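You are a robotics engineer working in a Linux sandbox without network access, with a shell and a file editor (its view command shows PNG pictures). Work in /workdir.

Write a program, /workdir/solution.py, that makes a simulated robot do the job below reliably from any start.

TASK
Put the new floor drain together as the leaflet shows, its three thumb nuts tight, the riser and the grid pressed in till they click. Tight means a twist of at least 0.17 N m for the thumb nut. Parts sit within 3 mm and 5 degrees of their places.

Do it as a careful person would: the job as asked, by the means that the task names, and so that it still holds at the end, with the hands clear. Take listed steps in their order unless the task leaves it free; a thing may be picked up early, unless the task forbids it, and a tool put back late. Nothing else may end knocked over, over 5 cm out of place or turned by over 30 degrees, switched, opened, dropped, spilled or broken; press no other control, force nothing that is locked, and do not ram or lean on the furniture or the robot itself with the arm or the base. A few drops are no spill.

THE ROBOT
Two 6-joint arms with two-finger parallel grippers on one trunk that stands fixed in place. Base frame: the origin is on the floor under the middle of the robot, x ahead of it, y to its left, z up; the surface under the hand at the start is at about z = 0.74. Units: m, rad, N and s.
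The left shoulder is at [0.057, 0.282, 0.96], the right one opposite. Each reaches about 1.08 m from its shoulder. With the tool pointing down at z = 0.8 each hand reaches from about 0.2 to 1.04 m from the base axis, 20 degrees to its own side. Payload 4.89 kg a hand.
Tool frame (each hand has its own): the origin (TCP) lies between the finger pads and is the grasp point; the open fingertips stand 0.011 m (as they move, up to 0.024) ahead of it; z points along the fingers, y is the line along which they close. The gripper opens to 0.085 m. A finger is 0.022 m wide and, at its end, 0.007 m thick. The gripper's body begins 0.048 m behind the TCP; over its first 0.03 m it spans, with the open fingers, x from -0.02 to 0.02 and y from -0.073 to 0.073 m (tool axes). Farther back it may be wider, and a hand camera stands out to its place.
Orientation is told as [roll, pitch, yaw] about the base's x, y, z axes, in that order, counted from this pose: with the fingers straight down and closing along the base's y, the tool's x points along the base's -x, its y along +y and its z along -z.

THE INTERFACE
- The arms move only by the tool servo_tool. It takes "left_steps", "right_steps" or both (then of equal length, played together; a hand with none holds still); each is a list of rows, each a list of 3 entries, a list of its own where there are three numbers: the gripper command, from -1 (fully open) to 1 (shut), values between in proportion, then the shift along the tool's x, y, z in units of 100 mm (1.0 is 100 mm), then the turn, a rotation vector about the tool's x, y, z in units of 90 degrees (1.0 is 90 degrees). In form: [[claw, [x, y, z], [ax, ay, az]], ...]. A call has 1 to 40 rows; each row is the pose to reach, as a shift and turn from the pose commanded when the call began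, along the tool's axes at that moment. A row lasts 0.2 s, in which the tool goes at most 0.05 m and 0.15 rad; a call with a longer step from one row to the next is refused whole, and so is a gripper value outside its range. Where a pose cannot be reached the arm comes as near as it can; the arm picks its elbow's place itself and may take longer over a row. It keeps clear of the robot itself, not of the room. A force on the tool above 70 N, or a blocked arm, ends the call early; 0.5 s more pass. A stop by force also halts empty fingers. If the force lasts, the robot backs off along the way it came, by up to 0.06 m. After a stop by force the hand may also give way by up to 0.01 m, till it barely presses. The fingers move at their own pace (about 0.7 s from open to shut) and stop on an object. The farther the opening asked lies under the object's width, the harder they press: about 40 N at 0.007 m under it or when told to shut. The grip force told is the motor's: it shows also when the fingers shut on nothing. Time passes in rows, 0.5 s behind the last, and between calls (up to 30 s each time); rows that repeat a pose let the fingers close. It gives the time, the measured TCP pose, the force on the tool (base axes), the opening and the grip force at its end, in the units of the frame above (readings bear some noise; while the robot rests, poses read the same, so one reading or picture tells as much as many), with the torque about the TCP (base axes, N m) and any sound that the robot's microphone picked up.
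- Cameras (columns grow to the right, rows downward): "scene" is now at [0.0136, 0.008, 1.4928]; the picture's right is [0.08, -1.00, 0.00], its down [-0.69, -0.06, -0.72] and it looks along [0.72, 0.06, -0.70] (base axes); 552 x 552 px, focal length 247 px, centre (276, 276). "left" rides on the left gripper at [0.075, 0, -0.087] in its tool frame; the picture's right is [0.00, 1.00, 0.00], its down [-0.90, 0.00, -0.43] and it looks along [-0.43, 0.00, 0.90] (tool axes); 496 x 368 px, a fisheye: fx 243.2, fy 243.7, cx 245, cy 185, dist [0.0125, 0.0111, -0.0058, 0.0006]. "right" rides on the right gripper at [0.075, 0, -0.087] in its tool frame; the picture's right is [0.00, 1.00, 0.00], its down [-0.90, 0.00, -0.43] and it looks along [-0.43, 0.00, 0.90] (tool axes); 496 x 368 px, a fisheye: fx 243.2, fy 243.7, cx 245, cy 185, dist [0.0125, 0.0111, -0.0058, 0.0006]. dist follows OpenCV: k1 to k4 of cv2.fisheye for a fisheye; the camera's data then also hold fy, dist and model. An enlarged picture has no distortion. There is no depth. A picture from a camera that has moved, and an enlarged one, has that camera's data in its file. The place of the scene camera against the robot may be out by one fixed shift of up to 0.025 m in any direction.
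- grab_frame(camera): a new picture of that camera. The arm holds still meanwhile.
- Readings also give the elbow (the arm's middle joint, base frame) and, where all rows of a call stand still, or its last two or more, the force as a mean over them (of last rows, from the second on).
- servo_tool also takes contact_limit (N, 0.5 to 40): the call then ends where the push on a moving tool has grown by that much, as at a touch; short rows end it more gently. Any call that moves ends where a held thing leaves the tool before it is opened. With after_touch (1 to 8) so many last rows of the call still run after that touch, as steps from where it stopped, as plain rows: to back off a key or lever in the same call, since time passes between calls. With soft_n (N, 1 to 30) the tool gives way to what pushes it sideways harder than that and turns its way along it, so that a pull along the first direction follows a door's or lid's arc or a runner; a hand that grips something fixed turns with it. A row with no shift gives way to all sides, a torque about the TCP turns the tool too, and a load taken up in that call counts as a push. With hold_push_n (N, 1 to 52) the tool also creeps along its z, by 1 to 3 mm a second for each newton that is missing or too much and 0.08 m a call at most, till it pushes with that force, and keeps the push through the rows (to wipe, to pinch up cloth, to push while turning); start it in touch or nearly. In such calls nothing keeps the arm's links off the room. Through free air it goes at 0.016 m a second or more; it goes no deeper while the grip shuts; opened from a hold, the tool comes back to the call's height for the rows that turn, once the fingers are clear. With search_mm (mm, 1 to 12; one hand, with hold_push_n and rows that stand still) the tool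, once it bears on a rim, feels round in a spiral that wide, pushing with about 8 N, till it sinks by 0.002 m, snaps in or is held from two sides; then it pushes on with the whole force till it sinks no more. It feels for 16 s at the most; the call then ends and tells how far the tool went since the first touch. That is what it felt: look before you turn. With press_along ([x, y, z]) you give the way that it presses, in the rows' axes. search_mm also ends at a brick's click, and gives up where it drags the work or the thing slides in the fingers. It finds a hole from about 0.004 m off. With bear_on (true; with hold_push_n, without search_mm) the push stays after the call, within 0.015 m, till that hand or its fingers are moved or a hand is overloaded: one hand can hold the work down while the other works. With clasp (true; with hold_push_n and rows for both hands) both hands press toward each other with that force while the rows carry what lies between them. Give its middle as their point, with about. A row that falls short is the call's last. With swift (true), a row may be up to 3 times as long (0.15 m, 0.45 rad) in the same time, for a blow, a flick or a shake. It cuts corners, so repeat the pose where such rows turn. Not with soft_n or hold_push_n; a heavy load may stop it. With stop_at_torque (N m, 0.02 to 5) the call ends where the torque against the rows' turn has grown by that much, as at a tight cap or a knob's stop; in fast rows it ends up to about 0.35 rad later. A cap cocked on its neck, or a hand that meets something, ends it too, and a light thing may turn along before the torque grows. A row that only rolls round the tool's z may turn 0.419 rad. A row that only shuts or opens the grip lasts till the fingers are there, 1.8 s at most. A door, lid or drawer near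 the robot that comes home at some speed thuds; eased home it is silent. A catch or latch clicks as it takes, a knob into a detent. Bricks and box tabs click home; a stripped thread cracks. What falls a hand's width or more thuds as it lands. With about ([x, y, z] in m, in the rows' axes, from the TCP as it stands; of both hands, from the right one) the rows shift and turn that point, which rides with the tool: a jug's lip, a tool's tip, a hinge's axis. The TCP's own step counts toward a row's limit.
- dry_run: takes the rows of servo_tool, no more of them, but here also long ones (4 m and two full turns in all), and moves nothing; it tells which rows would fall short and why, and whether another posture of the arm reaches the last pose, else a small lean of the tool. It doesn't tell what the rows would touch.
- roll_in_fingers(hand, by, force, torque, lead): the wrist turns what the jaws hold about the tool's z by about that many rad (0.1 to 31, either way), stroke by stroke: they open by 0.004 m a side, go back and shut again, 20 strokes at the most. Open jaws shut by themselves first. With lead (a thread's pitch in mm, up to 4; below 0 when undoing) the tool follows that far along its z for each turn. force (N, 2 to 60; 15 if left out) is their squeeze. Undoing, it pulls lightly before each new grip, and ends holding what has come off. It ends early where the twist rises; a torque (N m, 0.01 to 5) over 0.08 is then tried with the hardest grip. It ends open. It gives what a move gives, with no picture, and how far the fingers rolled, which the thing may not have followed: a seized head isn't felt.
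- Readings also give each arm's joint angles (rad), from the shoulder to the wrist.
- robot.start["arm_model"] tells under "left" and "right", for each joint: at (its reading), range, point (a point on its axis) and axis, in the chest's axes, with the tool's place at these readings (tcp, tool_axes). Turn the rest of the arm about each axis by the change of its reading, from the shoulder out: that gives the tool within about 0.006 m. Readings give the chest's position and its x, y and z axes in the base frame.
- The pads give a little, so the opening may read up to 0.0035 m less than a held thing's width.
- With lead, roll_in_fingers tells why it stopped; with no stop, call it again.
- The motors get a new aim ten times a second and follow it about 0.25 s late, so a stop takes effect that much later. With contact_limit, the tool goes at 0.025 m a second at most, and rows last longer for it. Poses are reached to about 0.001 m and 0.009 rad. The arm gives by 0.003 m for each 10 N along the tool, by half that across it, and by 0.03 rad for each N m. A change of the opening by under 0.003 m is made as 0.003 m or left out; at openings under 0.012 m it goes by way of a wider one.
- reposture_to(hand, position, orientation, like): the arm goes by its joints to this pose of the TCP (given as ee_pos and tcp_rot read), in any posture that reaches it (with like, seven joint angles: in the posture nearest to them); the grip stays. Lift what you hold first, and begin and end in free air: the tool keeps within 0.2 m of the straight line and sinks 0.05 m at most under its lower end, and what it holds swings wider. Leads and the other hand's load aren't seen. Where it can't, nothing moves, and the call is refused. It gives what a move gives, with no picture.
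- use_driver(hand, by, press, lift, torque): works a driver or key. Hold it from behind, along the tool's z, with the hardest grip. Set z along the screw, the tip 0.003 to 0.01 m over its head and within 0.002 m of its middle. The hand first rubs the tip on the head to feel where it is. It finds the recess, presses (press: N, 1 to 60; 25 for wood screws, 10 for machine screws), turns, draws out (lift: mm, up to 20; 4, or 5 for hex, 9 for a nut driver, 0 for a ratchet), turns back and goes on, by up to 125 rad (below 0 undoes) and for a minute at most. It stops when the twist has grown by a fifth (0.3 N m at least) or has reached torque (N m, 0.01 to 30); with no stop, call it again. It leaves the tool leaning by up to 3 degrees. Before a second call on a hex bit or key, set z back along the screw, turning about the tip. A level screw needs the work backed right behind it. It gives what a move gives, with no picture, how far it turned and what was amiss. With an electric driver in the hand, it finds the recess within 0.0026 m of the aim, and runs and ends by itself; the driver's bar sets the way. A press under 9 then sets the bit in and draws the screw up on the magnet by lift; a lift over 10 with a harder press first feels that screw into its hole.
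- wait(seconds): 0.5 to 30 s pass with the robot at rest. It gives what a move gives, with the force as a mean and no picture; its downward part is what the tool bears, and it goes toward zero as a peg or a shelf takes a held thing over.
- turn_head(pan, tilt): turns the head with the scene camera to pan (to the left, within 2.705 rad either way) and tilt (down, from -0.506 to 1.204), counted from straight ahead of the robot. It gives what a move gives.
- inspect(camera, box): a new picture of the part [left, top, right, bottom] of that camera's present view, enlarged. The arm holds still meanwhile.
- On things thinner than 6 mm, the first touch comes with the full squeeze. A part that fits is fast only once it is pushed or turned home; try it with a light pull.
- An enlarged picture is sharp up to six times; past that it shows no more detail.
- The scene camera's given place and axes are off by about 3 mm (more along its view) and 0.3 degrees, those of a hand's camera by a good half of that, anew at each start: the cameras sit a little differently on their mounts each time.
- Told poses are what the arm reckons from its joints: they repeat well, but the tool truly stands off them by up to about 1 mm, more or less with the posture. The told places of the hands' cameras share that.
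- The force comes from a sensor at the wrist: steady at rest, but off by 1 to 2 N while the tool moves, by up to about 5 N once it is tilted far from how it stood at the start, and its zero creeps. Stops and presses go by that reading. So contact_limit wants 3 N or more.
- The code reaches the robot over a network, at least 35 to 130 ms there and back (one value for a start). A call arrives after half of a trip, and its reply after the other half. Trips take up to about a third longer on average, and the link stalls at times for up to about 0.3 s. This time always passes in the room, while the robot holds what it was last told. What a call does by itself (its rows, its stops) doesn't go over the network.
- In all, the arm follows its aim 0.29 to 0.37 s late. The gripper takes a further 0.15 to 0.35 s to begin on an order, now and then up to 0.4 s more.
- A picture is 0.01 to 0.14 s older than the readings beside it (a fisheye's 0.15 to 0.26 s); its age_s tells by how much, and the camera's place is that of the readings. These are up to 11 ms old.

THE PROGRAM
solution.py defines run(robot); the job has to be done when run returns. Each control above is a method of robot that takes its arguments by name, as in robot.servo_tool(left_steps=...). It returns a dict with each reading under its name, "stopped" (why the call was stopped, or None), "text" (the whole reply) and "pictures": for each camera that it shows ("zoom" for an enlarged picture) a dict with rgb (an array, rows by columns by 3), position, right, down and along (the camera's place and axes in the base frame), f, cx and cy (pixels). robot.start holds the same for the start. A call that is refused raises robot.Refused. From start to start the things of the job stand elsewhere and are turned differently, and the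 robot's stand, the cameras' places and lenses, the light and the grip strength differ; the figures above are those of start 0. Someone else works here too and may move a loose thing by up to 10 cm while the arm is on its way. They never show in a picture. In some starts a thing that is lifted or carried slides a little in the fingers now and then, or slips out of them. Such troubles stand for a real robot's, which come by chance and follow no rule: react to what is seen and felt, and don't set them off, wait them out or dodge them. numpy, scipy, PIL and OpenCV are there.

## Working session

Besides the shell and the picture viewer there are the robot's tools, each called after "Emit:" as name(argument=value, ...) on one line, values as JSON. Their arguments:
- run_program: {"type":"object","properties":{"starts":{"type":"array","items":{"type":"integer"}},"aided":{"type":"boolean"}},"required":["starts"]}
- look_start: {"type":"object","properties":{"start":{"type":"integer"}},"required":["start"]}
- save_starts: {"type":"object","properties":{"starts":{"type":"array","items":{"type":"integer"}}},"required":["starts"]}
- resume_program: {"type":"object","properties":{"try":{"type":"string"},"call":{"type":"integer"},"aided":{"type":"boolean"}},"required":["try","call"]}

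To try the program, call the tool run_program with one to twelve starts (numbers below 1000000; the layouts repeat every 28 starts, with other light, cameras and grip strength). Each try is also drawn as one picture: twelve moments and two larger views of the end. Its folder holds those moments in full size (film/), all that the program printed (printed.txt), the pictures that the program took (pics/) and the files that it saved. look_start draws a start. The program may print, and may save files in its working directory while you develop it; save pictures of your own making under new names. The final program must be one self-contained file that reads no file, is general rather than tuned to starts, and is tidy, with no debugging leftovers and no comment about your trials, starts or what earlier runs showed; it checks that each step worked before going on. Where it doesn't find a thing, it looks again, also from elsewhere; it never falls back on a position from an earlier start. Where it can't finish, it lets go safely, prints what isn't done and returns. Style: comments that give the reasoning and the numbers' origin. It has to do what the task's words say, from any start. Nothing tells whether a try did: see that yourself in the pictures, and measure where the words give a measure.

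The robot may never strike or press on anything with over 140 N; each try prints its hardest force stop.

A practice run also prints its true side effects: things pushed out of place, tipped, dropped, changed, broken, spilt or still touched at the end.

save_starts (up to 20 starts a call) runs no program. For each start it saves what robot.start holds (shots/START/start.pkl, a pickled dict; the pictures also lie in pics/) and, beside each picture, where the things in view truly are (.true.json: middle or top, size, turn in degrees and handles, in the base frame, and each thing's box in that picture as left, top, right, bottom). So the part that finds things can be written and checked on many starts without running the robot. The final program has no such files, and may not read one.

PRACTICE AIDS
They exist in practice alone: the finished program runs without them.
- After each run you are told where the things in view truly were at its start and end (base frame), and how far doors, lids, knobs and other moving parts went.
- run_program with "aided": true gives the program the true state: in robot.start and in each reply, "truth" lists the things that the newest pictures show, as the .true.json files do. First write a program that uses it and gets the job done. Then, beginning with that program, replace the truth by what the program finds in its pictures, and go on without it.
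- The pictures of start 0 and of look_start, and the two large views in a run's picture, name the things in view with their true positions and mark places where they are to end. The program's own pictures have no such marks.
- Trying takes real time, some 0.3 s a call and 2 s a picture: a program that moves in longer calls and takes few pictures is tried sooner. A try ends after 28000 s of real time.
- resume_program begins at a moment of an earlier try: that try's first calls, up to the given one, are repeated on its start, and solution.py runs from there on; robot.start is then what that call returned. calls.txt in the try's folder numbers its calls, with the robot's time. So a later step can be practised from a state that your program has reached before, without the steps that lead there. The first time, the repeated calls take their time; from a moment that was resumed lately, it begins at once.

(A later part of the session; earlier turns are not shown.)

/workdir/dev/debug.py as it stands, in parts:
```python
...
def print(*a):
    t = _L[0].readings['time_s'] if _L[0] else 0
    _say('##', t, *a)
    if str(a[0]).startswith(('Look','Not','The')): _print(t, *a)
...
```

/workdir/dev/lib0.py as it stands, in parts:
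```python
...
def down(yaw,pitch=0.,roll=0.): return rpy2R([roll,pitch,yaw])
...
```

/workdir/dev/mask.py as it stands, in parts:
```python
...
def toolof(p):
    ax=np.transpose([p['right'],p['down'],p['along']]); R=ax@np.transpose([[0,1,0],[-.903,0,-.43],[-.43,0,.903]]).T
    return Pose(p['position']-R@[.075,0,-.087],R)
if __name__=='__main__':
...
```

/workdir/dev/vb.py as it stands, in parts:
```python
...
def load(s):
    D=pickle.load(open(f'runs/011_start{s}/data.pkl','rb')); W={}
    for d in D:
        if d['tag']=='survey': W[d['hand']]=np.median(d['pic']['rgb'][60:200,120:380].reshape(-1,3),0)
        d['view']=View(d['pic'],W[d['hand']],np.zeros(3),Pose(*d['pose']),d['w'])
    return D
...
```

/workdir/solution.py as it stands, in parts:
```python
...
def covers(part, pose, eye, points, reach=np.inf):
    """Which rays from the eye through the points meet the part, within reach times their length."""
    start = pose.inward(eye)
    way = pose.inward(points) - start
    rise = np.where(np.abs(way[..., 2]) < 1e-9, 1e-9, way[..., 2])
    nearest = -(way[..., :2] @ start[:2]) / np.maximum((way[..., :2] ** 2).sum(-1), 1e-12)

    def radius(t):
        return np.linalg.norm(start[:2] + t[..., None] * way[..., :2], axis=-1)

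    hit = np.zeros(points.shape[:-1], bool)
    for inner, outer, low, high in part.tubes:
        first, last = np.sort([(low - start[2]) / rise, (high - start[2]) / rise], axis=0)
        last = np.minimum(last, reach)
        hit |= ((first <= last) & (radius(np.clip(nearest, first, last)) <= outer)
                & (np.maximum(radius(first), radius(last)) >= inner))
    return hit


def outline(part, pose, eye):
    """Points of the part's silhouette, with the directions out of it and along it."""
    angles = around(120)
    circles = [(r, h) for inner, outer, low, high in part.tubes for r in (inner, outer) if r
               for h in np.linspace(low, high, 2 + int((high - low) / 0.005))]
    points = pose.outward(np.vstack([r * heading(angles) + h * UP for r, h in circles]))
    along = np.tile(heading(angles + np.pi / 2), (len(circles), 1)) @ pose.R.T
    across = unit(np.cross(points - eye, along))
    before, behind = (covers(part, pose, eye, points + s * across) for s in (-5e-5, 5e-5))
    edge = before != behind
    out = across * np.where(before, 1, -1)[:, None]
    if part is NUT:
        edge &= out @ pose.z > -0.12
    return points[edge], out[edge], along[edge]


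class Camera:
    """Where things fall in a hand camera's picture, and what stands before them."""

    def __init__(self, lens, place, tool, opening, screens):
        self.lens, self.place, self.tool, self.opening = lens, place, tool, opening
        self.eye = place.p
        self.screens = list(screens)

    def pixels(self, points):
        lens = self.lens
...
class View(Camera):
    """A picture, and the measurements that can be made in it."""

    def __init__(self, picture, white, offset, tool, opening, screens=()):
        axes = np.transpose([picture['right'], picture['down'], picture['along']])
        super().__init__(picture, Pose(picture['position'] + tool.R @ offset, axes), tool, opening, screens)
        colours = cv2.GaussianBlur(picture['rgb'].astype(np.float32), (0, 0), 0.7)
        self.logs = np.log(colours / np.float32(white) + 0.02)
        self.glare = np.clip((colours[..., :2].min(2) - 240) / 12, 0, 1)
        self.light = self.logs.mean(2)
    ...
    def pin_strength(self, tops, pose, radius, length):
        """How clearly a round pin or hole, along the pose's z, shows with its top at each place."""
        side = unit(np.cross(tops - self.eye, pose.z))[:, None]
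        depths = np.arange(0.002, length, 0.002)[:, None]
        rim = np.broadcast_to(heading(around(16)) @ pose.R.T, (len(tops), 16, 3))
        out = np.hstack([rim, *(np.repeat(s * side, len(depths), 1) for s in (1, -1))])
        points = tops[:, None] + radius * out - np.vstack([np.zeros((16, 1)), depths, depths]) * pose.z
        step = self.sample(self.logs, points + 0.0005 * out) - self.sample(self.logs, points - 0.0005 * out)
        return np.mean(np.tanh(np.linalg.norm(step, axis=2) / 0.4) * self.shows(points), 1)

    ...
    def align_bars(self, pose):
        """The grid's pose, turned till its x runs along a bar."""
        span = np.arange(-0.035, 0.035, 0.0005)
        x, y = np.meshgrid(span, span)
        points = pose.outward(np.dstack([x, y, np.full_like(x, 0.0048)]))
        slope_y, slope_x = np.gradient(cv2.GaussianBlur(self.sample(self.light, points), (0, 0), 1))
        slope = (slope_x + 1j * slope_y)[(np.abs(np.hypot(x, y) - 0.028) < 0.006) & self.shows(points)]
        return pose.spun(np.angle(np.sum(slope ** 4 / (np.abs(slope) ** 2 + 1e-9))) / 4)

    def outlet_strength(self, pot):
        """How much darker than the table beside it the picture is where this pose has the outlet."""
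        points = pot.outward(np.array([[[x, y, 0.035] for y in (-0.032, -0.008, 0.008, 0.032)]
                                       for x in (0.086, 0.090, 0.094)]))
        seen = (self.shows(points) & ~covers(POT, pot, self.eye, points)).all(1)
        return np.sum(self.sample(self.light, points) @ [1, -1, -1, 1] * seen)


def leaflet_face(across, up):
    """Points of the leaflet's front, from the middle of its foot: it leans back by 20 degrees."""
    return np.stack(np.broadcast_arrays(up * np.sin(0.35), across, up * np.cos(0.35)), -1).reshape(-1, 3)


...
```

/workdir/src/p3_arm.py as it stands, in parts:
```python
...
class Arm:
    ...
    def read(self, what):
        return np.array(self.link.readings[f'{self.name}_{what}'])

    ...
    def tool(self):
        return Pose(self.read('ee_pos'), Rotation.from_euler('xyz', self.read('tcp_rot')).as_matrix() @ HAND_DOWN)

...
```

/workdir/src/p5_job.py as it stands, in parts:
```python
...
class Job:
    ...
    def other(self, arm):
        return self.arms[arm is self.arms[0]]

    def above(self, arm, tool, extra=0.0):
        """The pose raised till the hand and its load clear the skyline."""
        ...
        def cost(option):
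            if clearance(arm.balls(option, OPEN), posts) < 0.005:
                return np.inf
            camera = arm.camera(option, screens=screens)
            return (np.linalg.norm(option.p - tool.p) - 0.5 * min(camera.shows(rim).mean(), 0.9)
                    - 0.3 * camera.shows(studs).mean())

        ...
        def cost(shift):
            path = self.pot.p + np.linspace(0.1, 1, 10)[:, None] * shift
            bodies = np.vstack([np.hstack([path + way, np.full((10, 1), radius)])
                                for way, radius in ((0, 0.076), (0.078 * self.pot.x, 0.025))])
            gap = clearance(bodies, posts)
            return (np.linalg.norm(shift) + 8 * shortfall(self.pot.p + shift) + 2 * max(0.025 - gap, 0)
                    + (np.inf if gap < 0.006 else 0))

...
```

```bash
cd /workdir; for r in 021_start0 021_start1 021_start3 021_start4; do for n in $(grep -n "slipped" runs/$r/log.txt | cut -d: -f1); do echo "== $r $n"; W=230 ./lg $r $((n-6)) $n; done; done
```

```text
== 021_start0 91
 fit seal q=0.79 p=[0.8192,0.0816,0.8444] moved(tool)=[0.3 0.1 1.2] tilt=0.5 err [ 0.2 0.6 -0.1] tilt 0 yaw -59.0
 fit pot q=0.82 p=[0.7686,0.086,0.7405] moved(tool)=[-0.5 0.4 -0.5] tilt=0.0 err [-0.9 0.3 2. ] tilt 0 yaw -167.0
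 pins yaw=-77.4 turned=0.0 k=1.59
51 r move<travel<lower p=[0.7903,0.0352,0.8712] r=[0,0,0.4] F=[0.8,-0.1,-0.7] Mz=-0.02 w=0.0 g=32.4 STOP the held thing left the tool; the commanded pose is now the measured one 
## 99.9 Looking afresh: the seal slipped out of the fingers.
== 021_start1 256
 fit thumb nut q=0.88 p=[0.7598,-0.0603,0.7399] moved(tool)=[-0.3 -0.2 0.1] tilt=0.0 err [-0.2 0.7 0.4] tilt 0 yaw 105.0
162 l move<grasp<pick p=[0.7596,-0.06,0.8043] r=[0,0,-1.57] F=[-0.1,0.2,0.2] Mz=0.05 w=0.0402 g=0.1 
163 l move<grasp<pick p=[0.7596,-0.0605,0.7687] r=[0,0,-1.58] F=[0.4,-0.5,0.5] Mz=0.03 w=0.0402 g=0.0 {'cl': 5} 
164 l set_fingers<grasp<pick p=[0.7595,-0.0606,0.7687] r=[0,0,-1.58] F=[0.1,-0.7,-0.2] Mz=0.02 w=0.023 g=36.9 
165 l move<travel<line_up p=[0.7597,-0.0605,0.8741] r=[0,0,-1.58] F=[0.3,-1.0,-0.6] Mz=0.03 w=0.0 g=28.0 STOP the held thing left the tool; the commanded pose is now the measured one 
## 287.6 Looking afresh: the thumb nut slipped out of the fingers.
== 021_start3 415
 fit grid q=1.00 p=[0.8581,-0.4592,0.7396] moved(tool)=[ 0.8 -0.1 0.4] tilt=0.0 err [1.1 0.8 0.1] tilt 0 yaw 173.0
283 r move<grasp<pick p=[0.8586,-0.459,0.8044] r=[0,0,-0.26] F=[0.7,-0.5,-0.2] Mz=0.01 w=0.0447 g=0.1 
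284 r move<grasp<pick p=[0.8587,-0.4588,0.7703] r=[0,0,-0.27] F=[0.5,0.3,0.1] Mz=0.01 w=0.0445 g=0.0 {'cl': 5} 
285 r set_fingers<grasp<pick p=[0.8587,-0.4588,0.77] r=[0,-0.01,-0.27] F=[0.5,0,0.5] Mz=0.03 w=0.0276 g=37.5 
286 r move<travel<line_up p=[0.8587,-0.4599,0.8946] r=[0,-0.01,-0.27] F=[0.6,0.1,-0.3] Mz=0.0 w=0.0 g=28.0 STOP the held thing left the tool; the commanded pose is now the measured one 
## 589.5 Looking afresh: the grid slipped out of the fingers.
== 021_start4 113
 pins yaw=0.4 turned=0.4 k=2.64
60 l move<grasp<pick p=[0.8378,0.2925,0.8126] r=[0.01,0,0] F=[-0.6,0.1,-0.1] Mz=0.01 w=0.0464 g=0.1 
61 l move<grasp<pick p=[0.8384,0.2935,0.7769] r=[0,0,-0.01] F=[-0.5,0.4,0.1] Mz=-0.01 w=0.0464 g=0.0 {'cl': 5} 
62 l set_fingers<grasp<pick p=[0.8389,0.2936,0.7771] r=[0,0,-0.01] F=[-0.4,0.6,0.1] Mz=-0.02 w=0.0312 g=39.3 
63 l move<travel<line_up p=[0.8385,0.2937,0.8695] r=[0,0,-0.01] F=[0.3,0.3,-1.4] Mz=-0.04 w=0.0312 g=39.9 
64 l move<travel<line_up p=[0.8035,0.0595,0.9062] r=[0,0,-0.01] F=[-0.4,0.6,0.2] Mz=-0.02 w=0.0 g=32.0 STOP the held thing left the tool; the commanded pose is now the measured one 
## 115.0 Looking afresh: the clamp ring slipped out of the fingers.
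== 021_start4 147
 pins yaw=-2.7 turned=-2.6 k=1.43
 fit pot q=0.85 p=[0.7579,-0.06,0.74] moved(tool)=[ 0.3 -0.1 -0. ] tilt=0.0 err [-0.1 0. 1.5] tilt 0 yaw -90.0
 pins yaw=0.2 turned=0.4 k=1.84
85 l move<travel<lower p=[0.7165,0.044,0.8747] r=[0,0,0.78] F=[-0.5,-0.2,-1.6] Mz=-0.01 w=0.0304 g=39.2 
86 l move<travel<lower p=[0.713,-0.0197,0.8725] r=[-0.01,0,0.83] F=[-0.1,0.1,0.4] Mz=-0.02 w=0.0 g=32.2 STOP the held thing left the tool; the commanded pose is now the measured one 
## 157.3 Looking afresh: the clamp ring slipped out of the fingers.
```

```bash
cd /workdir; grep -ho "HEARD.*" runs/*/log.txt | sort | uniq -c; grep -h "nut at\|seated\|gap\|pull" runs/021_start3/log.txt | cut -c1-90; ls shots; python - <<'E'
import json,glob
j=json.load(open(glob.glob('shots/1/pics/*scene.true.json')[0])); print(str(j)[:900])
E
W=170 ./lg 021_start3 236 268
```

```text
      2 HEARD snap
## 75.4 gap 0.4
## 79.3 seated trap cup [ 0.  -0.6  1.1] 0.5 0.63
## 96.4 gap 1.4
## 101.2 seated seal [ 0.3 -0.3  0.5] 0.7 0.88
## 122.5 gap 0.2
## 126.7 seated clamp ring [0.3 0.  0.5] 0.7 0.91
## 154.1 gap 5.8
## 159.5 pull 2.4
## 214.4 gap 6.4
## 221.4 pull 2.8
## 300.1 gap 6.5
## 305.3 pull 2.6
## 355.9 nut at [-0.7  0.5  2.5]
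## 414.1 nut at [0.9 0.3 2.7]
## 470.6 nut at [-1.5  0.6  4.9]
## 534.8 gap 0.9
## 549.2 seated riser [ 1.8  0.3 -1.3] 0.8 0.71
## 571.1 gap -0.4
## 575.5 seated sieve [-0.6 -0.  -0. ] 0.4 0.62
## 627.9 gap 1.3
## 636.7 seated grid [-5.5 -1.9 11.1] 0.4 0.92
0
1
10
11
12
13
2
3
4
5
6
7
8
9
{'time_s': 0.0, 'things': [{'name': 'drain pot', 'centre': [0.863, 0.062, 0.777], 'size': [0.152, 0.174, 0.075], 'yaw': -90.0, 'tilt': 0, 'foot_top_z': [0.74, 0.815], 'box': [252, 217, 289, 248]}, {'name': 'trap cup', 'centre': [1.04, 0.004, 0.762], 'size': [0.056, 0.056, 0.044], 'yaw': -44.0, 'tilt': 0, 'foot_top_z': [0.74, 0.784], 'box': [279, 203, 291, 217]}, {'name': 'flange seal', 'centre': [0.928, -0.163, 0.754], 'size': [0.119, 0.119, 0.005], 'yaw': -97.0, 'tilt': 0, 'foot_top_z': [0.752, 0.757], 'box': [309, 219, 336, 236]}, {'name': 'clamp ring', 'centre': [0.902, 0.372, 0.756], 'size': [0.152, 0.15, 0.008], 'yaw': -64.0, 'tilt': 0, 'foot_top_z': [0.752, 0.76], 'box': [184, 216, 219, 240]}, {'name': 'hair sieve', 'centre': [1.078, 0.265, 0.754], 'size': [0.083, 0.083, 0.029], 'yaw': -14.0, 'tilt': 0, 'foot_top_z': [0.74, 0.769], 'box': [223, 201, 241, 213]}, {'name': 'thumb nut'
152 r move<lower<bring p=[0.7665,-0.1005,0.8441] r=[0,0,2.83] F=[0.6,0.4,0.9] Mz=0.02 w=0.0231 g=38.0 {'cl': 4} STOP touch 
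## 300.1 gap 6.5
153 r roll<catch_thread<lower p=[0.7663,-0.1007,0.8432] r=[0,0,-2.5] F=[0.4,0.1,-0.1] Mz=0.03 w=0.0231 g=38.0 {'stop_at_torque': 0.06} 
154 r move<catch_thread<lower p=[0.7662,-0.1007,0.8458] r=[0,0,-2.5] F=[1.0,-0.1,-3.4] Mz=0.0 w=0.0231 g=37.4 
## 305.3 pull 2.6
155 r move<catch_thread<lower p=[0.7661,-0.1009,0.8449] r=[0,0.01,-2.5] F=[-0.1,-0.8,0] Mz=0.01 w=0.0231 g=37.2 
156 r roll<start_nut<work p=[0.7664,-0.1004,0.8442] r=[0,0,3.0] F=[-0.1,0.2,0.1] Mz=-0.02 w=0.0343 g=0.0 
157 r roll<start_nut<work p=[0.7667,-0.1002,0.8435] r=[0,0,-2.5] F=[0.4,-0.3,0.6] Mz=0.05 w=0.0239 g=23.0 {'stop_at_torque': 0.06} 
158 r roll<start_nut<work p=[0.7665,-0.0999,0.8435] r=[0,0,3.0] F=[1.0,-0.5,-0.4] Mz=0.02 w=0.0341 g=0.0 
159 r roll<start_nut<work p=[0.7666,-0.1002,0.843] r=[0,0,-2.5] F=[0.6,-0.4,0.5] Mz=0.04 w=0.0231 g=21.9 {'stop_at_torque': 0.06} 
160 r roll<start_nut<work p=[0.7665,-0.1003,0.8431] r=[0,0,3.0] F=[0.6,-0.4,0.1] Mz=0.01 w=0.0343 g=0.1 
161 r roll<start_nut<work p=[0.7667,-0.1,0.8419] r=[0,0,-2.5] F=[0.5,-0.2,-0.2] Mz=-0.01 w=0.0239 g=22.8 {'stop_at_torque': 0.06} 
162 r set_fingers<start_nut<work p=[0.7667,-0.1,0.8419] r=[0,0,-2.5] F=[0.6,-0.1,-0.1] Mz=-0.03 w=0.0341 g=0.1 
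## 336.3 >> 162 tighten 0
163 r move<travel<park p=[0.7664,-0.1001,0.8699] r=[0,0,-2.5] F=[0.6,-0.3,-0.1] Mz=0.0 w=0.0341 g=0.0 
164 r move<travel<park p=[0.5489,-0.4202,0.9988] r=[0,-0.01,0] F=[0.7,-1.0,0.4] Mz=-0.01 w=0.0853 g=0.0 
165 l move<travel<over_drain p=[0.7681,-0.0317,0.9091] r=[0,0,-0.41] F=[0.1,0.3,0.4] Mz=0.02 w=0.0853 g=0.0 
 fit clamp ring q=0.80 p=[0.7902,-0.041,0.8009] moved(tool)=[-3.7 0.1 -0.1] tilt=0.0 err [ 1.2 -0. -0.1] tilt 0 yaw -140.0
 pins yaw=-51.0 turned=-3.0 k=1.75
167 l move<travel<tighten p=[0.7309,-0.0492,0.8715] r=[-0.01,-0.6,-0.14] F=[0.2,0.3,1.1] Mz=0.01 w=0.0195 g=0.0 
168 l move<tighten<work p=[0.7296,-0.0494,0.8426] r=[0,-0.6,-0.14] F=[0,0,1.8] Mz=0.05 w=0.0195 g=0.0 
169 l move<tighten<work p=[0.731,-0.0491,0.8348] r=[0,-0.6,-0.14] F=[0.3,0.7,1.7] Mz=-0.02 w=0.0195 g=0.0 {'cl': 4} STOP touch 
170 l tighten p=[0.7308,-0.0493,0.8346] r=[0,-0.61,-0.14] F=[-0.8,1.5,11.7] Mz=-0.01 w=0.0195 g=0.5 {'hold_push_n': 12,'bear_on': True} 
171 r move<travel<tighten p=[0.8533,-0.0318,0.8784] r=[0,0,0.3] F=[0.9,0.1,0.4] Mz=0.02 w=0.0504 g=0.0 
 fit thumb nut q=0.81 p=[0.8527,-0.0305,0.8114] moved(tool)=[ 0.5 0.7 -0.5] tilt=0.0 err [-0.3 0.5 -0.1] tilt 0 yaw 33.0
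## 355.9 nut at [-0.7 0.5 2.5]
173 r move<tighten<work p=[0.8526,-0.0306,0.8413] r=[0,0.01,0.3] F=[0.8,0.4,0.6] Mz=0.03 w=0.0364 g=0.0 {'cl': 5} 
174 r roll<tighten<work p=[0.8529,-0.0305,0.8421] r=[0,0,3.05] F=[0.1,0.2,-0.2] Mz=0.0 w=0.0333 g=0.0 
175 r roll<tighten<work p=[0.8528,-0.0308,0.8407] r=[0,0,-2.45] F=[1.6,0.2,0] Mz=0.02 w=0.0237 g=38.2 {'stop_at_torque': 0.13} 
176 r roll<tighten<work p=[0.8533,-0.0307,0.8414] r=[0.01,0,3.06] F=[0.5,-0.4,0.1] Mz=0.03 w=0.0343 g=0.1 
177 r roll<tighten<work p=[0.8529,-0.031,0.8399] r=[0,0,-2.44] F=[0.9,0,0.6] Mz=0.06 w=0.0237 g=38.1 {'stop_at_torque': 0.13} 
```

```bash
cd /workdir; cp -r src src_old; cp dev/debug.py dev/debug_old.py
cat > src/p1_head.py <<'E'
"""Puts the floor drain together in the leaflet's order.

Trap cup, seal, clamp ring, three thumb nuts, riser, sieve and grid go onto the loose pot one by one.
Every part is a body of revolution, so a few tubes describe it; fitting their outline to the pictures
of the hand cameras gives its pose to within a millimetre. Each part is measured on the table, again
in the fingers together with the drain, is lowered by touch, and is then checked on its seat.
Whatever goes wrong raises a Mishap: the hands let go, look afresh, and take the step up again.

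Units are m, rad, N and s. Poses are in the robot's base frame unless said otherwise.
"""
from collections import namedtuple
from dataclasses import dataclass, replace
from itertools import groupby, product

import cv2
import numpy as np
from scipy.ndimage import gaussian_filter1d, grey_closing
from scipy.spatial.transform import Rotation

UP = np.array([0.0, 0.0, 1.0])
TABLE = 0.74  # the height of the work surface, as given with the task


# ---------------------------------------------------------------- Geometry

def turn(vector):
    """The rotation matrix of a rotation vector."""
    return Rotation.from_rotvec(vector).as_matrix()


def heading(angle):
    """Level unit vectors at these angles from the x axis."""
    return np.stack([np.cos(angle), np.sin(angle), np.zeros_like(angle, float)], -1)


def around(count):
    """So many angles, evenly round the circle."""
    return np.arange(count) * 2 * np.pi / count


def unit(vectors):
    return vectors / np.linalg.norm(vectors, axis=-1, keepdims=True)


def apart(a, b):
    """The distance between places, seen from above."""
    return np.linalg.norm(a[..., :2] - b[..., :2], axis=-1)


def wrap(angle, period=2 * np.pi):
    return (angle + period / 2) % period - period / 2


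def best_of(options, cost):
    """The option that costs least, or None if each costs infinitely much."""
    costs = [cost(option) for option in options]
    return options[int(np.argmin(costs))] if costs and np.isfinite(min(costs)) else None


class Pose:
    """A place p with axes R (as columns)."""

    def __init__(self, p, R=np.eye(3)):
        self.p, self.R = np.array(p, float), R
        self.x, self.y, self.z = R.T

    def __mul__(self, other):
        return Pose(self.outward(other.p), self.R @ other.R)

    def __add__(self, shift):
        return Pose(self.p + shift, self.R)

    def inverse(self):
        return Pose(-self.p @ self.R, self.R.T)

    def outward(self, points):
        return points @ self.R.T + self.p

    def inward(self, points):
        return (points - self.p) @ self.R

    def spun(self, angle):
        """The same, turned about its own z."""
        return Pose(self.p, self.R @ turn(angle * UP))

    @property
    def yaw(self):
        return np.arctan2(self.x[1], self.x[0])

    @property
    def tilt(self):
        """The angle between z and straight up: 0 for a part that stands upright."""
        return np.arccos(np.clip(self.z[2], -1, 1))

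    @property
    def slant(self):
        """The angle between z and straight down: 0 for a hand whose fingers point down."""
        return np.pi - self.tilt


# ---------------------------------------------------------------- The parts

# A way to hold a part: the pads close on a wall or body of this width, at this radius from the axis
# and this height; the fingertips sink so far past that, but not below the floor; the hand may lean
# against the part's axis by so much.
Grip = namedtuple('Grip', 'radius width height sink floor lean')


@dataclass(frozen=True)
class Part:
    """A body of revolution. Its pose is that of the middle of its foot, z being up when it is fitted."""
    name: str
    tubes: tuple          # its shape: (inner radius, outer radius, low, high) each
    face: tuple = None    # what it shows from above: inner radius, outer radius, height
    tint: tuple = None    # log(red / green) and log(blue / green), the table counting as white
    shade: float = None   # for grey parts, log brightness against the table's
    grips: tuple = ()     # the first is the one it is fitted with
    seat: float = 0.0     # the height of its foot above the table when fitted
    entry: float = 0.0    # how far above that it can first meet the drain
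    slack: float = 0.0    # how far above that it may come to rest and still be in place
    lean: float = 0.0     # the hand's lean that the drain has room for
    turns: int = 36       # in how many ways round it fits

    @property
    def radius(self):
        return max(tube[1] for tube in self.tubes)

    @property
    def height(self):
        return max(tube[3] for tube in self.tubes)

    def middle(self, pose):
        return pose.p + self.height / 2 * pose.z

    def rims(self, pose):
        """Points on the outer edges of its tubes."""
        return pose.outward(np.vstack([outer * heading(around(24)) + height * UP
                                       for _, outer, low, high in self.tubes for height in (low, high)]))


# Sizes and colours are measured on the parts themselves, in enlarged pictures and with the fingers.
POT = Part('pot', ((0, .050, 0, .004), (.046, .050, 0, .059), (.046, .076, .050, .056)),
           face=(.066, .076, .056), tint=(-.04, .03), shade=-0.6,
           grips=(Grip(.061, .030, .056, .006, .050, 0.4),))
# The pot's mouth leaves the fingers little room, so the cup is held by its top 11 mm.
CUP = Part('trap cup', ((0, .0272, 0, .002), (0, .028, .002, .044)),
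           face=(0, .028, .025), tint=(-.55, -.03),
           grips=(Grip(0, .056, .040, .007, .002, 1.1), Grip(0, .056, .024, .008, .002, 2.2)),
           seat=.004, entry=.055, slack=.002)
SEAL = Part('seal', ((.0524, .0595, 0, .0018), (.0505, .0595, .0018, .005)),
            face=(.0505, .0595, .003), tint=(0, 0), shade=-1.2,
            grips=(Grip(.0547, .0095, .005, .0035, .0007, 0.3),), seat=.056, entry=.019, slack=.005)
RING = Part('clamp ring', ((.0487, .076, 0, .002), (.0458, .076, .002, .008)),
            face=(.046, .076, .006), tint=(-.48, .48),
            grips=(Grip(.0603, .030, .008, .0073, .0007, 0.5),), seat=.061, entry=.014, slack=.004, turns=3)
# A nut comes to rest on the stud's top, 6 mm above its seat, till it is turned.
NUT = Part('thumb nut', ((0, .008, 0, .005), (0, .012, .005, .017)),
           face=(0, .012, .014), tint=(.26, -1.2),
           grips=(Grip(0, .024, .011, .006, .001, 2.2),), seat=.069, entry=.006, slack=.008)
RISER = Part('riser', ((0, .0175, 0, .042), (0, .0445, .042, .052), (.043, .0502, .052, .084)),
             face=(.02, .050, .07), tint=(.04, -.1),
             grips=(Grip(.0465, .0085, .080, .016, .058, 0.9), Grip(0, .035, .018, .008, .001, 2.2)),
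             seat=.018, entry=.055, slack=.008)
SIEVE = Part('sieve', ((0, .040, 0, .0012), (0, .0413, .0012, .014), (0, .007, 0, .029)),
             face=(0, .0415, .010), tint=(.64, -.82),
             grips=(Grip(0, .014, .022, .012, .010, 1.1), Grip(0, .0826, .007, .006, .001, 2.2)),
             seat=.067, entry=.036, slack=.004, lean=.28)
# The leaflet has the grid's bars square to the outlet.
GRID = Part('grid', ((0, .044, 0, .0025), (0, .0468, .0025, .0048), (0, .014, 0, .017)),
            face=(.036, .0465, .004), tint=(.04, -.1),
            grips=(Grip(0, .028, .013, .007, .006, 1.0),), seat=.097, entry=.006, slack=.006, lean=.21, turns=4)
ORDER = (CUP, SEAL, RING, NUT, NUT, NUT, RISER, SIEVE, GRID)

# The pot's x points along its outlet; its three studs stand 60, 180 and 300 degrees from there.
STUDS = np.radians([60, 180, 300])
STUD_CIRCLE = 0.064
STUD = Part('stud', ((0, .003, .056, .075),))
OUTLET = Part('outlet', ((0, .023, .050, .098),))
OUTLET_PLACE = Pose([0, 0, .025], turn(np.array([0, np.pi / 2, 0])))
REST = Part('rest', ((0, .085, 0, .012),))  # seal and ring lie ready on a wooden stand each
ROD = Part('leaflet', ((0, .02, -.22, .22),))  # as an obstacle, the leaflet is a row of these


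def fingertip(opening):
    """How far the fingertips stand ahead of the TCP: they swing on 57 mm links, from 11 mm when open."""
    return min(0.024, 0.011 + np.sqrt(0.05714 ** 2 - (opening / 2 - 0.004925) ** 2) - 0.043045)
E
python - <<'E'
import re
s=open('/workdir/src_old/p2_vision.py').read()
print(len(s))
E
cat > src/p2_vision.py <<'E'


# ---------------------------------------------------------------- Seeing

# How far a fit may stray from the pose it starts at: along x, y, z (m) and about them (rad).
ON_TABLE = (0.01, 0.01, 1e-4, 1e-4, 1e-4, 1e-4)
LEVEL = (0.01, 0.01, 0.002, 1e-4, 1e-4, 1e-4)
ANY_HEIGHT = (0.01, 0.01, 0.01, 1e-4, 1e-4, 1e-4)
IN_HAND = (0.005, 0.005, 0.005, 0.05, 0.05, 1e-4)
ANY_WAY = (0.01, 0.01, 0.01, 0.4, 0.4, 0.4)
GOOD_FIT = 0.5  # the share of an outline that has to lie on edges; a true fit has 0.6 to 1


def covers(part, pose, eye, points, reach=np.inf):
    """Which rays from the eye through the points meet the part, within reach times their length."""
    start = pose.inward(eye)
    way = pose.inward(points) - start
    rise = np.where(np.abs(way[..., 2]) < 1e-9, 1e-9, way[..., 2])
    nearest = -(way[..., :2] @ start[:2]) / np.maximum((way[..., :2] ** 2).sum(-1), 1e-12)

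    def radius(t):
        return np.linalg.norm(start[:2] + t[..., None] * way[..., :2], axis=-1)

    hit = np.zeros(points.shape[:-1], bool)
    for inner, outer, low, high in part.tubes:
        first, last = np.sort([(low - start[2]) / rise, (high - start[2]) / rise], axis=0)
        first, last = np.maximum(first, 0), np.minimum(last, reach)
        hit |= ((first <= last) & (radius(np.clip(nearest, first, last)) <= outer)
                & (np.maximum(radius(first), radius(last)) >= inner))
    return hit


def outline(part, pose, eye):
    """Points of the part's silhouette, with the directions out of it and along it."""
    angles = around(120)
    circles = [(r, h) for inner, outer, low, high in part.tubes for r in (inner, outer) if r
               for h in np.linspace(low, high, 2 + int((high - low) / 0.005))]
    points = pose.outward(np.vstack([r * heading(angles) + h * UP for r, h in circles]))
    along = np.tile(heading(angles + np.pi / 2), (len(circles), 1)) @ pose.R.T
    across = unit(np.cross(points - eye, along))
    before, behind = (covers(part, pose, eye, points + s * across) for s in (-5e-5, 5e-5))
    edge = before != behind
    out = across * np.where(before, 1, -1)[:, None]
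    if part is NUT:  # brass that faces down mirrors what it stands on, and shows no colour
        edge &= out[:, 2] > -0.12
    return points[edge], out[edge], along[edge]


class Camera:
    """Where things fall in a hand camera's picture, and what stands before them."""

    def __init__(self, lens, place, tool, opening, screens):
        self.lens, self.place, self.tool, self.opening = lens, place, tool, opening
        self.eye = place.p
        self.screens = list(screens)  # parts that may hide something, with their poses

    def pixels(self, points):
        lens = self.lens
        x, y, z = np.moveaxis(self.place.inward(points), -1, 0)
        if lens.get('model') == 'fisheye':
            off_axis = np.maximum(np.hypot(x, y), 1e-9)
            angle = np.arctan2(off_axis, z)
            scale = angle * np.polyval([*lens['dist'][::-1], 1], angle ** 2) / off_axis
        else:
            scale = 1 / np.maximum(z, 1e-6)
        return lens['cx'] + lens['f'] * x * scale, lens['cy'] + lens.get('fy', lens['f']) * y * scale

    def shows(self, points):
        """Which points are in the picture, and hidden neither by the hand nor by a screen."""
        u, v = self.pixels(points)
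        rows, columns = self.lens['rgb'].shape[:2]
        shown = (u > 2) & (u < columns - 2) & (v > 2) & (v < rows - 2)
        shown &= unit(points - self.eye) @ self.place.z > 0.5  # the fisheye is black past 60 degrees
        # Each ray is tested where it crosses five slices of the gripper, which has 2 mm to spare.
        eye, ends, tip = self.tool.inward(self.eye), self.tool.inward(points), fingertip(self.opening)
        for x in (0.02, 0.012, 0.004, -0.004, -0.012):
            share = (eye[0] - x) / np.maximum(eye[0] - ends[..., 0], 1e-6)
            side = np.abs(eye[1] + share * (ends[..., 1] - eye[1])) - self.opening / 2
            back = tip - (eye[2] + share * (ends[..., 2] - eye[2]))
            finger = (x < 0.02) & (back > -0.002) & (side > -0.002) & (side < np.where(back < 0.016, 0.010, 0.017))
            knuckle = ((back > 0.036) & (side < np.minimum(back - 0.012, 0.075 - self.opening / 2))
                       & ((side > -0.002 - (back - 0.036) * self.opening / 0.1) | (back > tip + 0.045)))
            shown &= ~((share < 1.02) & (finger | knuckle))
        for part, pose in self.screens:
            shown &= ~covers(part, pose, self.eye, points, 0.99)
        return shown


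class View(Camera):
    """A picture, and the measurements that can be made in it."""

    def __init__(self, picture, white, offset, tool, opening, screens=()):
        axes = np.transpose([picture['right'], picture['down'], picture['along']])
        super().__init__(picture, Pose(picture['position'] + tool.R @ offset, axes), tool, opening, screens)
        # In logarithms against the table's colour, the light's strength and cast drop out.
        colours = cv2.GaussianBlur(picture['rgb'].astype(np.float32), (0, 0), 0.7)
        self.logs = np.log(colours / np.float32(white) + 0.02)
        self.light = self.logs.mean(2)
        self.tint = self.logs[..., [0, 2]] - self.logs[..., [1]]
        self.glare = np.clip((colours[..., :2].min(2) - 240) / 12, 0, 1)
        self.likenesses = {}

    def sample(self, image, points):
        u, v = (np.float32(c - 0.5).reshape(len(points), -1) for c in self.pixels(points))
        values = cv2.remap(image, u, v, cv2.INTER_LINEAR, borderMode=cv2.BORDER_REPLICATE)
        return values.reshape(points.shape[:-1] + image.shape[2:])

    def likeness(self, part):
        """An image that is near 1 where the picture has the part's colour and near 0 on the table."""
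        if part not in self.likenesses:
            tint = np.float32(part.tint)
            size = np.linalg.norm(tint)
            if part.shade:
                like = self.light / np.float32(part.shade)
            elif size > 0.2:
                like = np.clip(1 - np.linalg.norm(self.tint - tint, axis=2) / size, 0, 1)
                if part is NUT and self.glare.mean() < 0.25:  # a lamp's image bleaches the brass
                    like = np.maximum(like, self.glare)
            else:  # cream: a little warm and bright, and not the fringe of something much warmer
                warmth = self.tint @ tint / size ** 2
                pale = np.clip((4 - cv2.dilate(warmth, np.ones((5, 5)))) / 1.5, 0, 1)
                like = np.clip(warmth, 0, 1.2) * pale * np.clip(2 * (self.light + 1.3), 0, 1)
            self.likenesses[part] = like
        return self.likenesses[part]

    def edges(self, part, pose, search):
        """Looks for the part's edges near its outline.

        Returns a row for each point in sight, and the count of those that are not. A row holds how the
        point moves outward with the pose (six numbers), how far out the edge lies, how clear that is
        (0 to 1), how far it was looked for, and the size of a pixel there.
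        """
        pixel = np.linalg.norm(pose.p - self.eye) / self.lens['f']
        width = max(search, 4 * pixel)
        points, out, along = outline(part, pose, self.eye)
        shown = self.shows(points + 3 * pixel * out) & self.shows(points - pixel * out)
        if not shown.any():
            return np.zeros((0, 10)), len(shown)
        points, out, along = points[shown], out[shown], along[shown]
        offsets, gap = np.linspace(-1.5 * width, 1.5 * width, 61, retstep=True)
        lines = points[:, None] + offsets[:, None] * out[:, None]
        profile = np.mean([self.sample(self.likeness(part), lines + s * pixel * along[:, None]) for s in range(-2, 3)], 0)
        blur = max(pixel, width / 12) / gap
        drop = -3 * blur * gaussian_filter1d(profile, blur, order=1, mode='nearest')
        if part.shade and pixel < 0.0007:
            # A grey part may be lighter than its own shadow: close up, sharpness counts more than sign.
            sharp = drop - gaussian_filter1d(drop, 4 * blur, mode='nearest')
            drop = 2.5 * np.maximum(sharp, -0.6 * sharp)
        best = np.argmax(drop * np.exp(-0.5 * (offsets / width) ** 2), 1).clip(1, 59)
        before, peak, after = (drop[np.arange(len(best)), best + k] for k in (-1, 0, 1))
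        between = (before - after) / np.minimum(2 * (before - 2 * peak + after), -1e-9)
        return np.column_stack([out, np.cross(points - pose.p, out), offsets[best] + gap * between.clip(-1, 1),
                                np.clip(peak / 0.4, 0, 1), np.tile([width, pixel], (len(best), 1))]), np.sum(~shown)

    def is_grey(self, part, pose):
        """Whether the picture is without colour where a grey part would be."""
        wall = pose.outward(part.grips[0].radius * heading(around(36)) + part.face[2] * UP)
        shown = self.shows(wall)
        grey = np.linalg.norm(self.sample(self.tint, wall) - part.tint, axis=1) < 0.25
        return np.sum(grey & shown) >= 0.7 * np.sum(shown)

    def find(self, part, middle, reach):
        """Places at the middle's height and within reach of it where the part seems to stand upright."""
        inner, outer, height = part.face
        cell = 0.003 if reach > 0.3 else 0.002
        span = np.arange(-reach - outer - 0.01, reach + outer + 0.01, cell)
        grid = middle + np.dstack([*np.meshgrid(span, span), np.full((len(span),) * 2, height)])
        like = self.likeness(part)
        if part.shade:
            like = like - np.clip(np.linalg.norm(self.tint, axis=2) / 0.2 - 1, 0, 1)
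        shown = np.float32(self.shows(grid))
        like = self.sample(like, grid) * shown
        # On this map from above, the part's face has to stand out from a 9 mm band round it.
        half = int((outer + 0.009) / cell)
        radius = np.hypot(*np.mgrid[-half:half + 1, -half:half + 1]) * cell
        means, enough = [], apart(grid, middle) < reach
        for zone in ((radius >= inner) & (radius < outer), (radius > outer) & (radius <= half * cell)):
            kernel = np.float32(zone / zone.sum())
            share = cv2.filter2D(shown, -1, kernel)
            means.append(cv2.filter2D(like, -1, kernel) / np.maximum(share, 1e-3))
            enough &= share > 0.4
        score = (means[0] - means[1]) * enough
        places = []
        while len(places) < 8 and score.max() > 0.25:
            peak = grid[np.unravel_index(score.argmax(), score.shape)]
            places.append(Pose(peak - height * UP))
            score[apart(grid, peak) < 0.018] = 0
        return places

    def pin_strength(self, tops, pose, radius, length):
        """How clearly a round pin or hole, along the pose's z, shows with its top at each place."""
        side = unit(np.cross(tops - self.eye, pose.z))[:, None]
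        depths = np.arange(0.002, length, 0.002)[:, None]
        rim = np.broadcast_to(heading(around(16)) @ pose.R.T, (len(tops), 16, 3))
        out = np.hstack([rim, *(np.repeat(s * side, len(depths), 1) for s in (1, -1))])
        points = tops[:, None] + radius * out - np.vstack([np.zeros((16, 1)), depths, depths]) * pose.z
        step = self.sample(self.logs, points + 0.0005 * out) - self.sample(self.logs, points - 0.0005 * out)
        return np.mean(np.tanh(np.linalg.norm(step, axis=2) / 0.4) * self.shows(points), 1)

    def align_pins(self, pose, pins, within=np.pi / 3):
        """The pose, turned till pins or holes show at its stud places, and how clearly they do.

        Each pin is the angle of its stud place, the height of its top, its radius and its length.
        """
        angles = np.linspace(-np.pi / 3, np.pi / 3, 600, endpoint=False)
        strength = sum(self.pin_strength(pose.outward(STUD_CIRCLE * heading(angles + stud) + top * UP), pose, *size)
                       for stud, top, *size in pins)
        strength = gaussian_filter1d(strength, 1.5, mode='nearest')
        best = np.argmax(strength * (np.abs(angles) <= within))
        return pose.spun(angles[best]), strength[best] - np.median(strength)

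    def align_holes(self, ring):
        """The clamp ring's pose, turned till its stud places lie on its 7 mm holes."""
        return self.align_pins(ring, [(stud, RING.height, 0.0035, 0) for stud in STUDS])[0]

    def align_bars(self, grid):
        """The grid's pose, turned till its x runs along a bar."""
        span = np.arange(-0.035, 0.035, 0.0005)
        x, y = np.meshgrid(span, span)
        points = grid.outward(np.dstack([x, y, np.full_like(x, 0.0048)]))
        slope_y, slope_x = np.gradient(cv2.GaussianBlur(self.sample(self.light, points), (0, 0), 1))
        slope = (slope_x + 1j * slope_y)[(np.abs(np.hypot(x, y) - 0.028) < 0.006) & self.shows(points)]
        # The bars' edges face four ways, which add up once their angles are taken four times.
        return grid.spun(np.angle(np.sum(slope ** 4 / (np.abs(slope) ** 2 + 1e-9))) / 4)

    def outlet_strength(self, pot):
        """How much darker than the table beside it the picture is where this pose has the outlet."""
        points = pot.outward(np.array([[[x, y, 0.035] for y in (-0.032, -0.008, 0.008, 0.032)]
                                       for x in (0.086, 0.090, 0.094)]))
        seen = (self.shows(points) & ~covers(POT, pot, self.eye, points)).all(1)
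        return np.sum(self.sample(self.light, points) @ [1, -1, -1, 1] * seen)


def fit(views, part, pose, spread, search=0.008):
    """Moves the pose till the part's outline lies on its edges; returns it and the share that does."""
    prior, moved = 1 / np.array(spread) ** 2, np.zeros(6)
    for narrowing in (1, 1, 0.5, 0.25, 0.12, 0):
        rows, hidden = zip(*(view.edges(part, pose, search * narrowing) for view in views))
        rows, hidden = np.vstack(rows), sum(hidden)
        if len(rows) < max(12, 0.25 * hidden):
            return pose, 0.0
        slope, (found, trust, width, pixel) = rows[:, :6], rows[:, 6:].T
        step = np.zeros(6)
        for share in (1, 0.5, 0.3, 0.2, 0.15, 0.15):  # edges that disagree with the rest lose their weight
            scale = np.maximum(share * width, pixel)
            weight = trust / (1 + ((found - slope @ step) / scale) ** 2) ** 2 / (3 * scale) ** 2
            step = np.linalg.solve(slope.T * weight @ slope + np.diag(prior), slope.T @ (weight * found) - prior * moved)
        moved += step
        pose = Pose(pose.p + step[:3], turn(step[3:]) @ pose.R)
    if part.shade and not all(view.is_grey(part, pose) for view in views):
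        return pose, 0.0
    agree = np.sum(trust * (np.abs(found - slope @ step) < np.maximum(1.5 * pixel, 0.0005)))
    return pose, agree / (len(rows) + 0.25 * hidden)


def search(views, part, middle, reach):
    return []


def discern(views, part, pose):
    return fit(views, part, pose, ANY_WAY, 0.005)


def leaflet_face(across, up):
    """Points of the leaflet's front, from the middle of its foot: it leans back by 20 degrees."""
    return np.stack(np.broadcast_arrays(up * np.sin(0.35), across, up * np.cos(0.35)), -1).reshape(-1, 3)


def find_leaflet(views):
    """Where the leaflet, a tent card with a front of 0.42 by 0.28 m, stands; None if it isn't seen."""
    across, up = np.linspace(-0.19, 0.19, 9), np.linspace(0.03, 0.25, 5)
    inside, outside = (np.vstack([leaflet_face(across, s), leaflet_face(0.21 - s, up), leaflet_face(s - 0.21, up)])
                       for s in (0.012, -0.012))
    feet = np.stack(np.meshgrid(np.arange(0.75, 1.3, 0.012), np.arange(-0.45, 0.45, 0.012), TABLE), -1).reshape(-1, 1, 3)
    brights = [cv2.GaussianBlur(view.likeness(GRID) + view.light, (0, 0), 1.5) for view in views]
    best, leaflet = 0.1, None
    for yaw in np.arange(-0.5, 0.51, 0.05):  # its paper is brighter and warmer than what is round it
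        on, off = (feet + points @ turn(yaw * UP).T for points in (inside, outside))
        score = np.mean([np.clip(view.sample(bright, on) - view.sample(bright, off), -0.6, 0.6)
                         * view.shows(on) * view.shows(off) for view, bright in zip(views, brights)], (0, 2))
        if score.max() > best:
            best, leaflet = score.max(), Pose(feet[score.argmax(), 0], turn(yaw * UP))
    return leaflet
E
```

```text
13170
```

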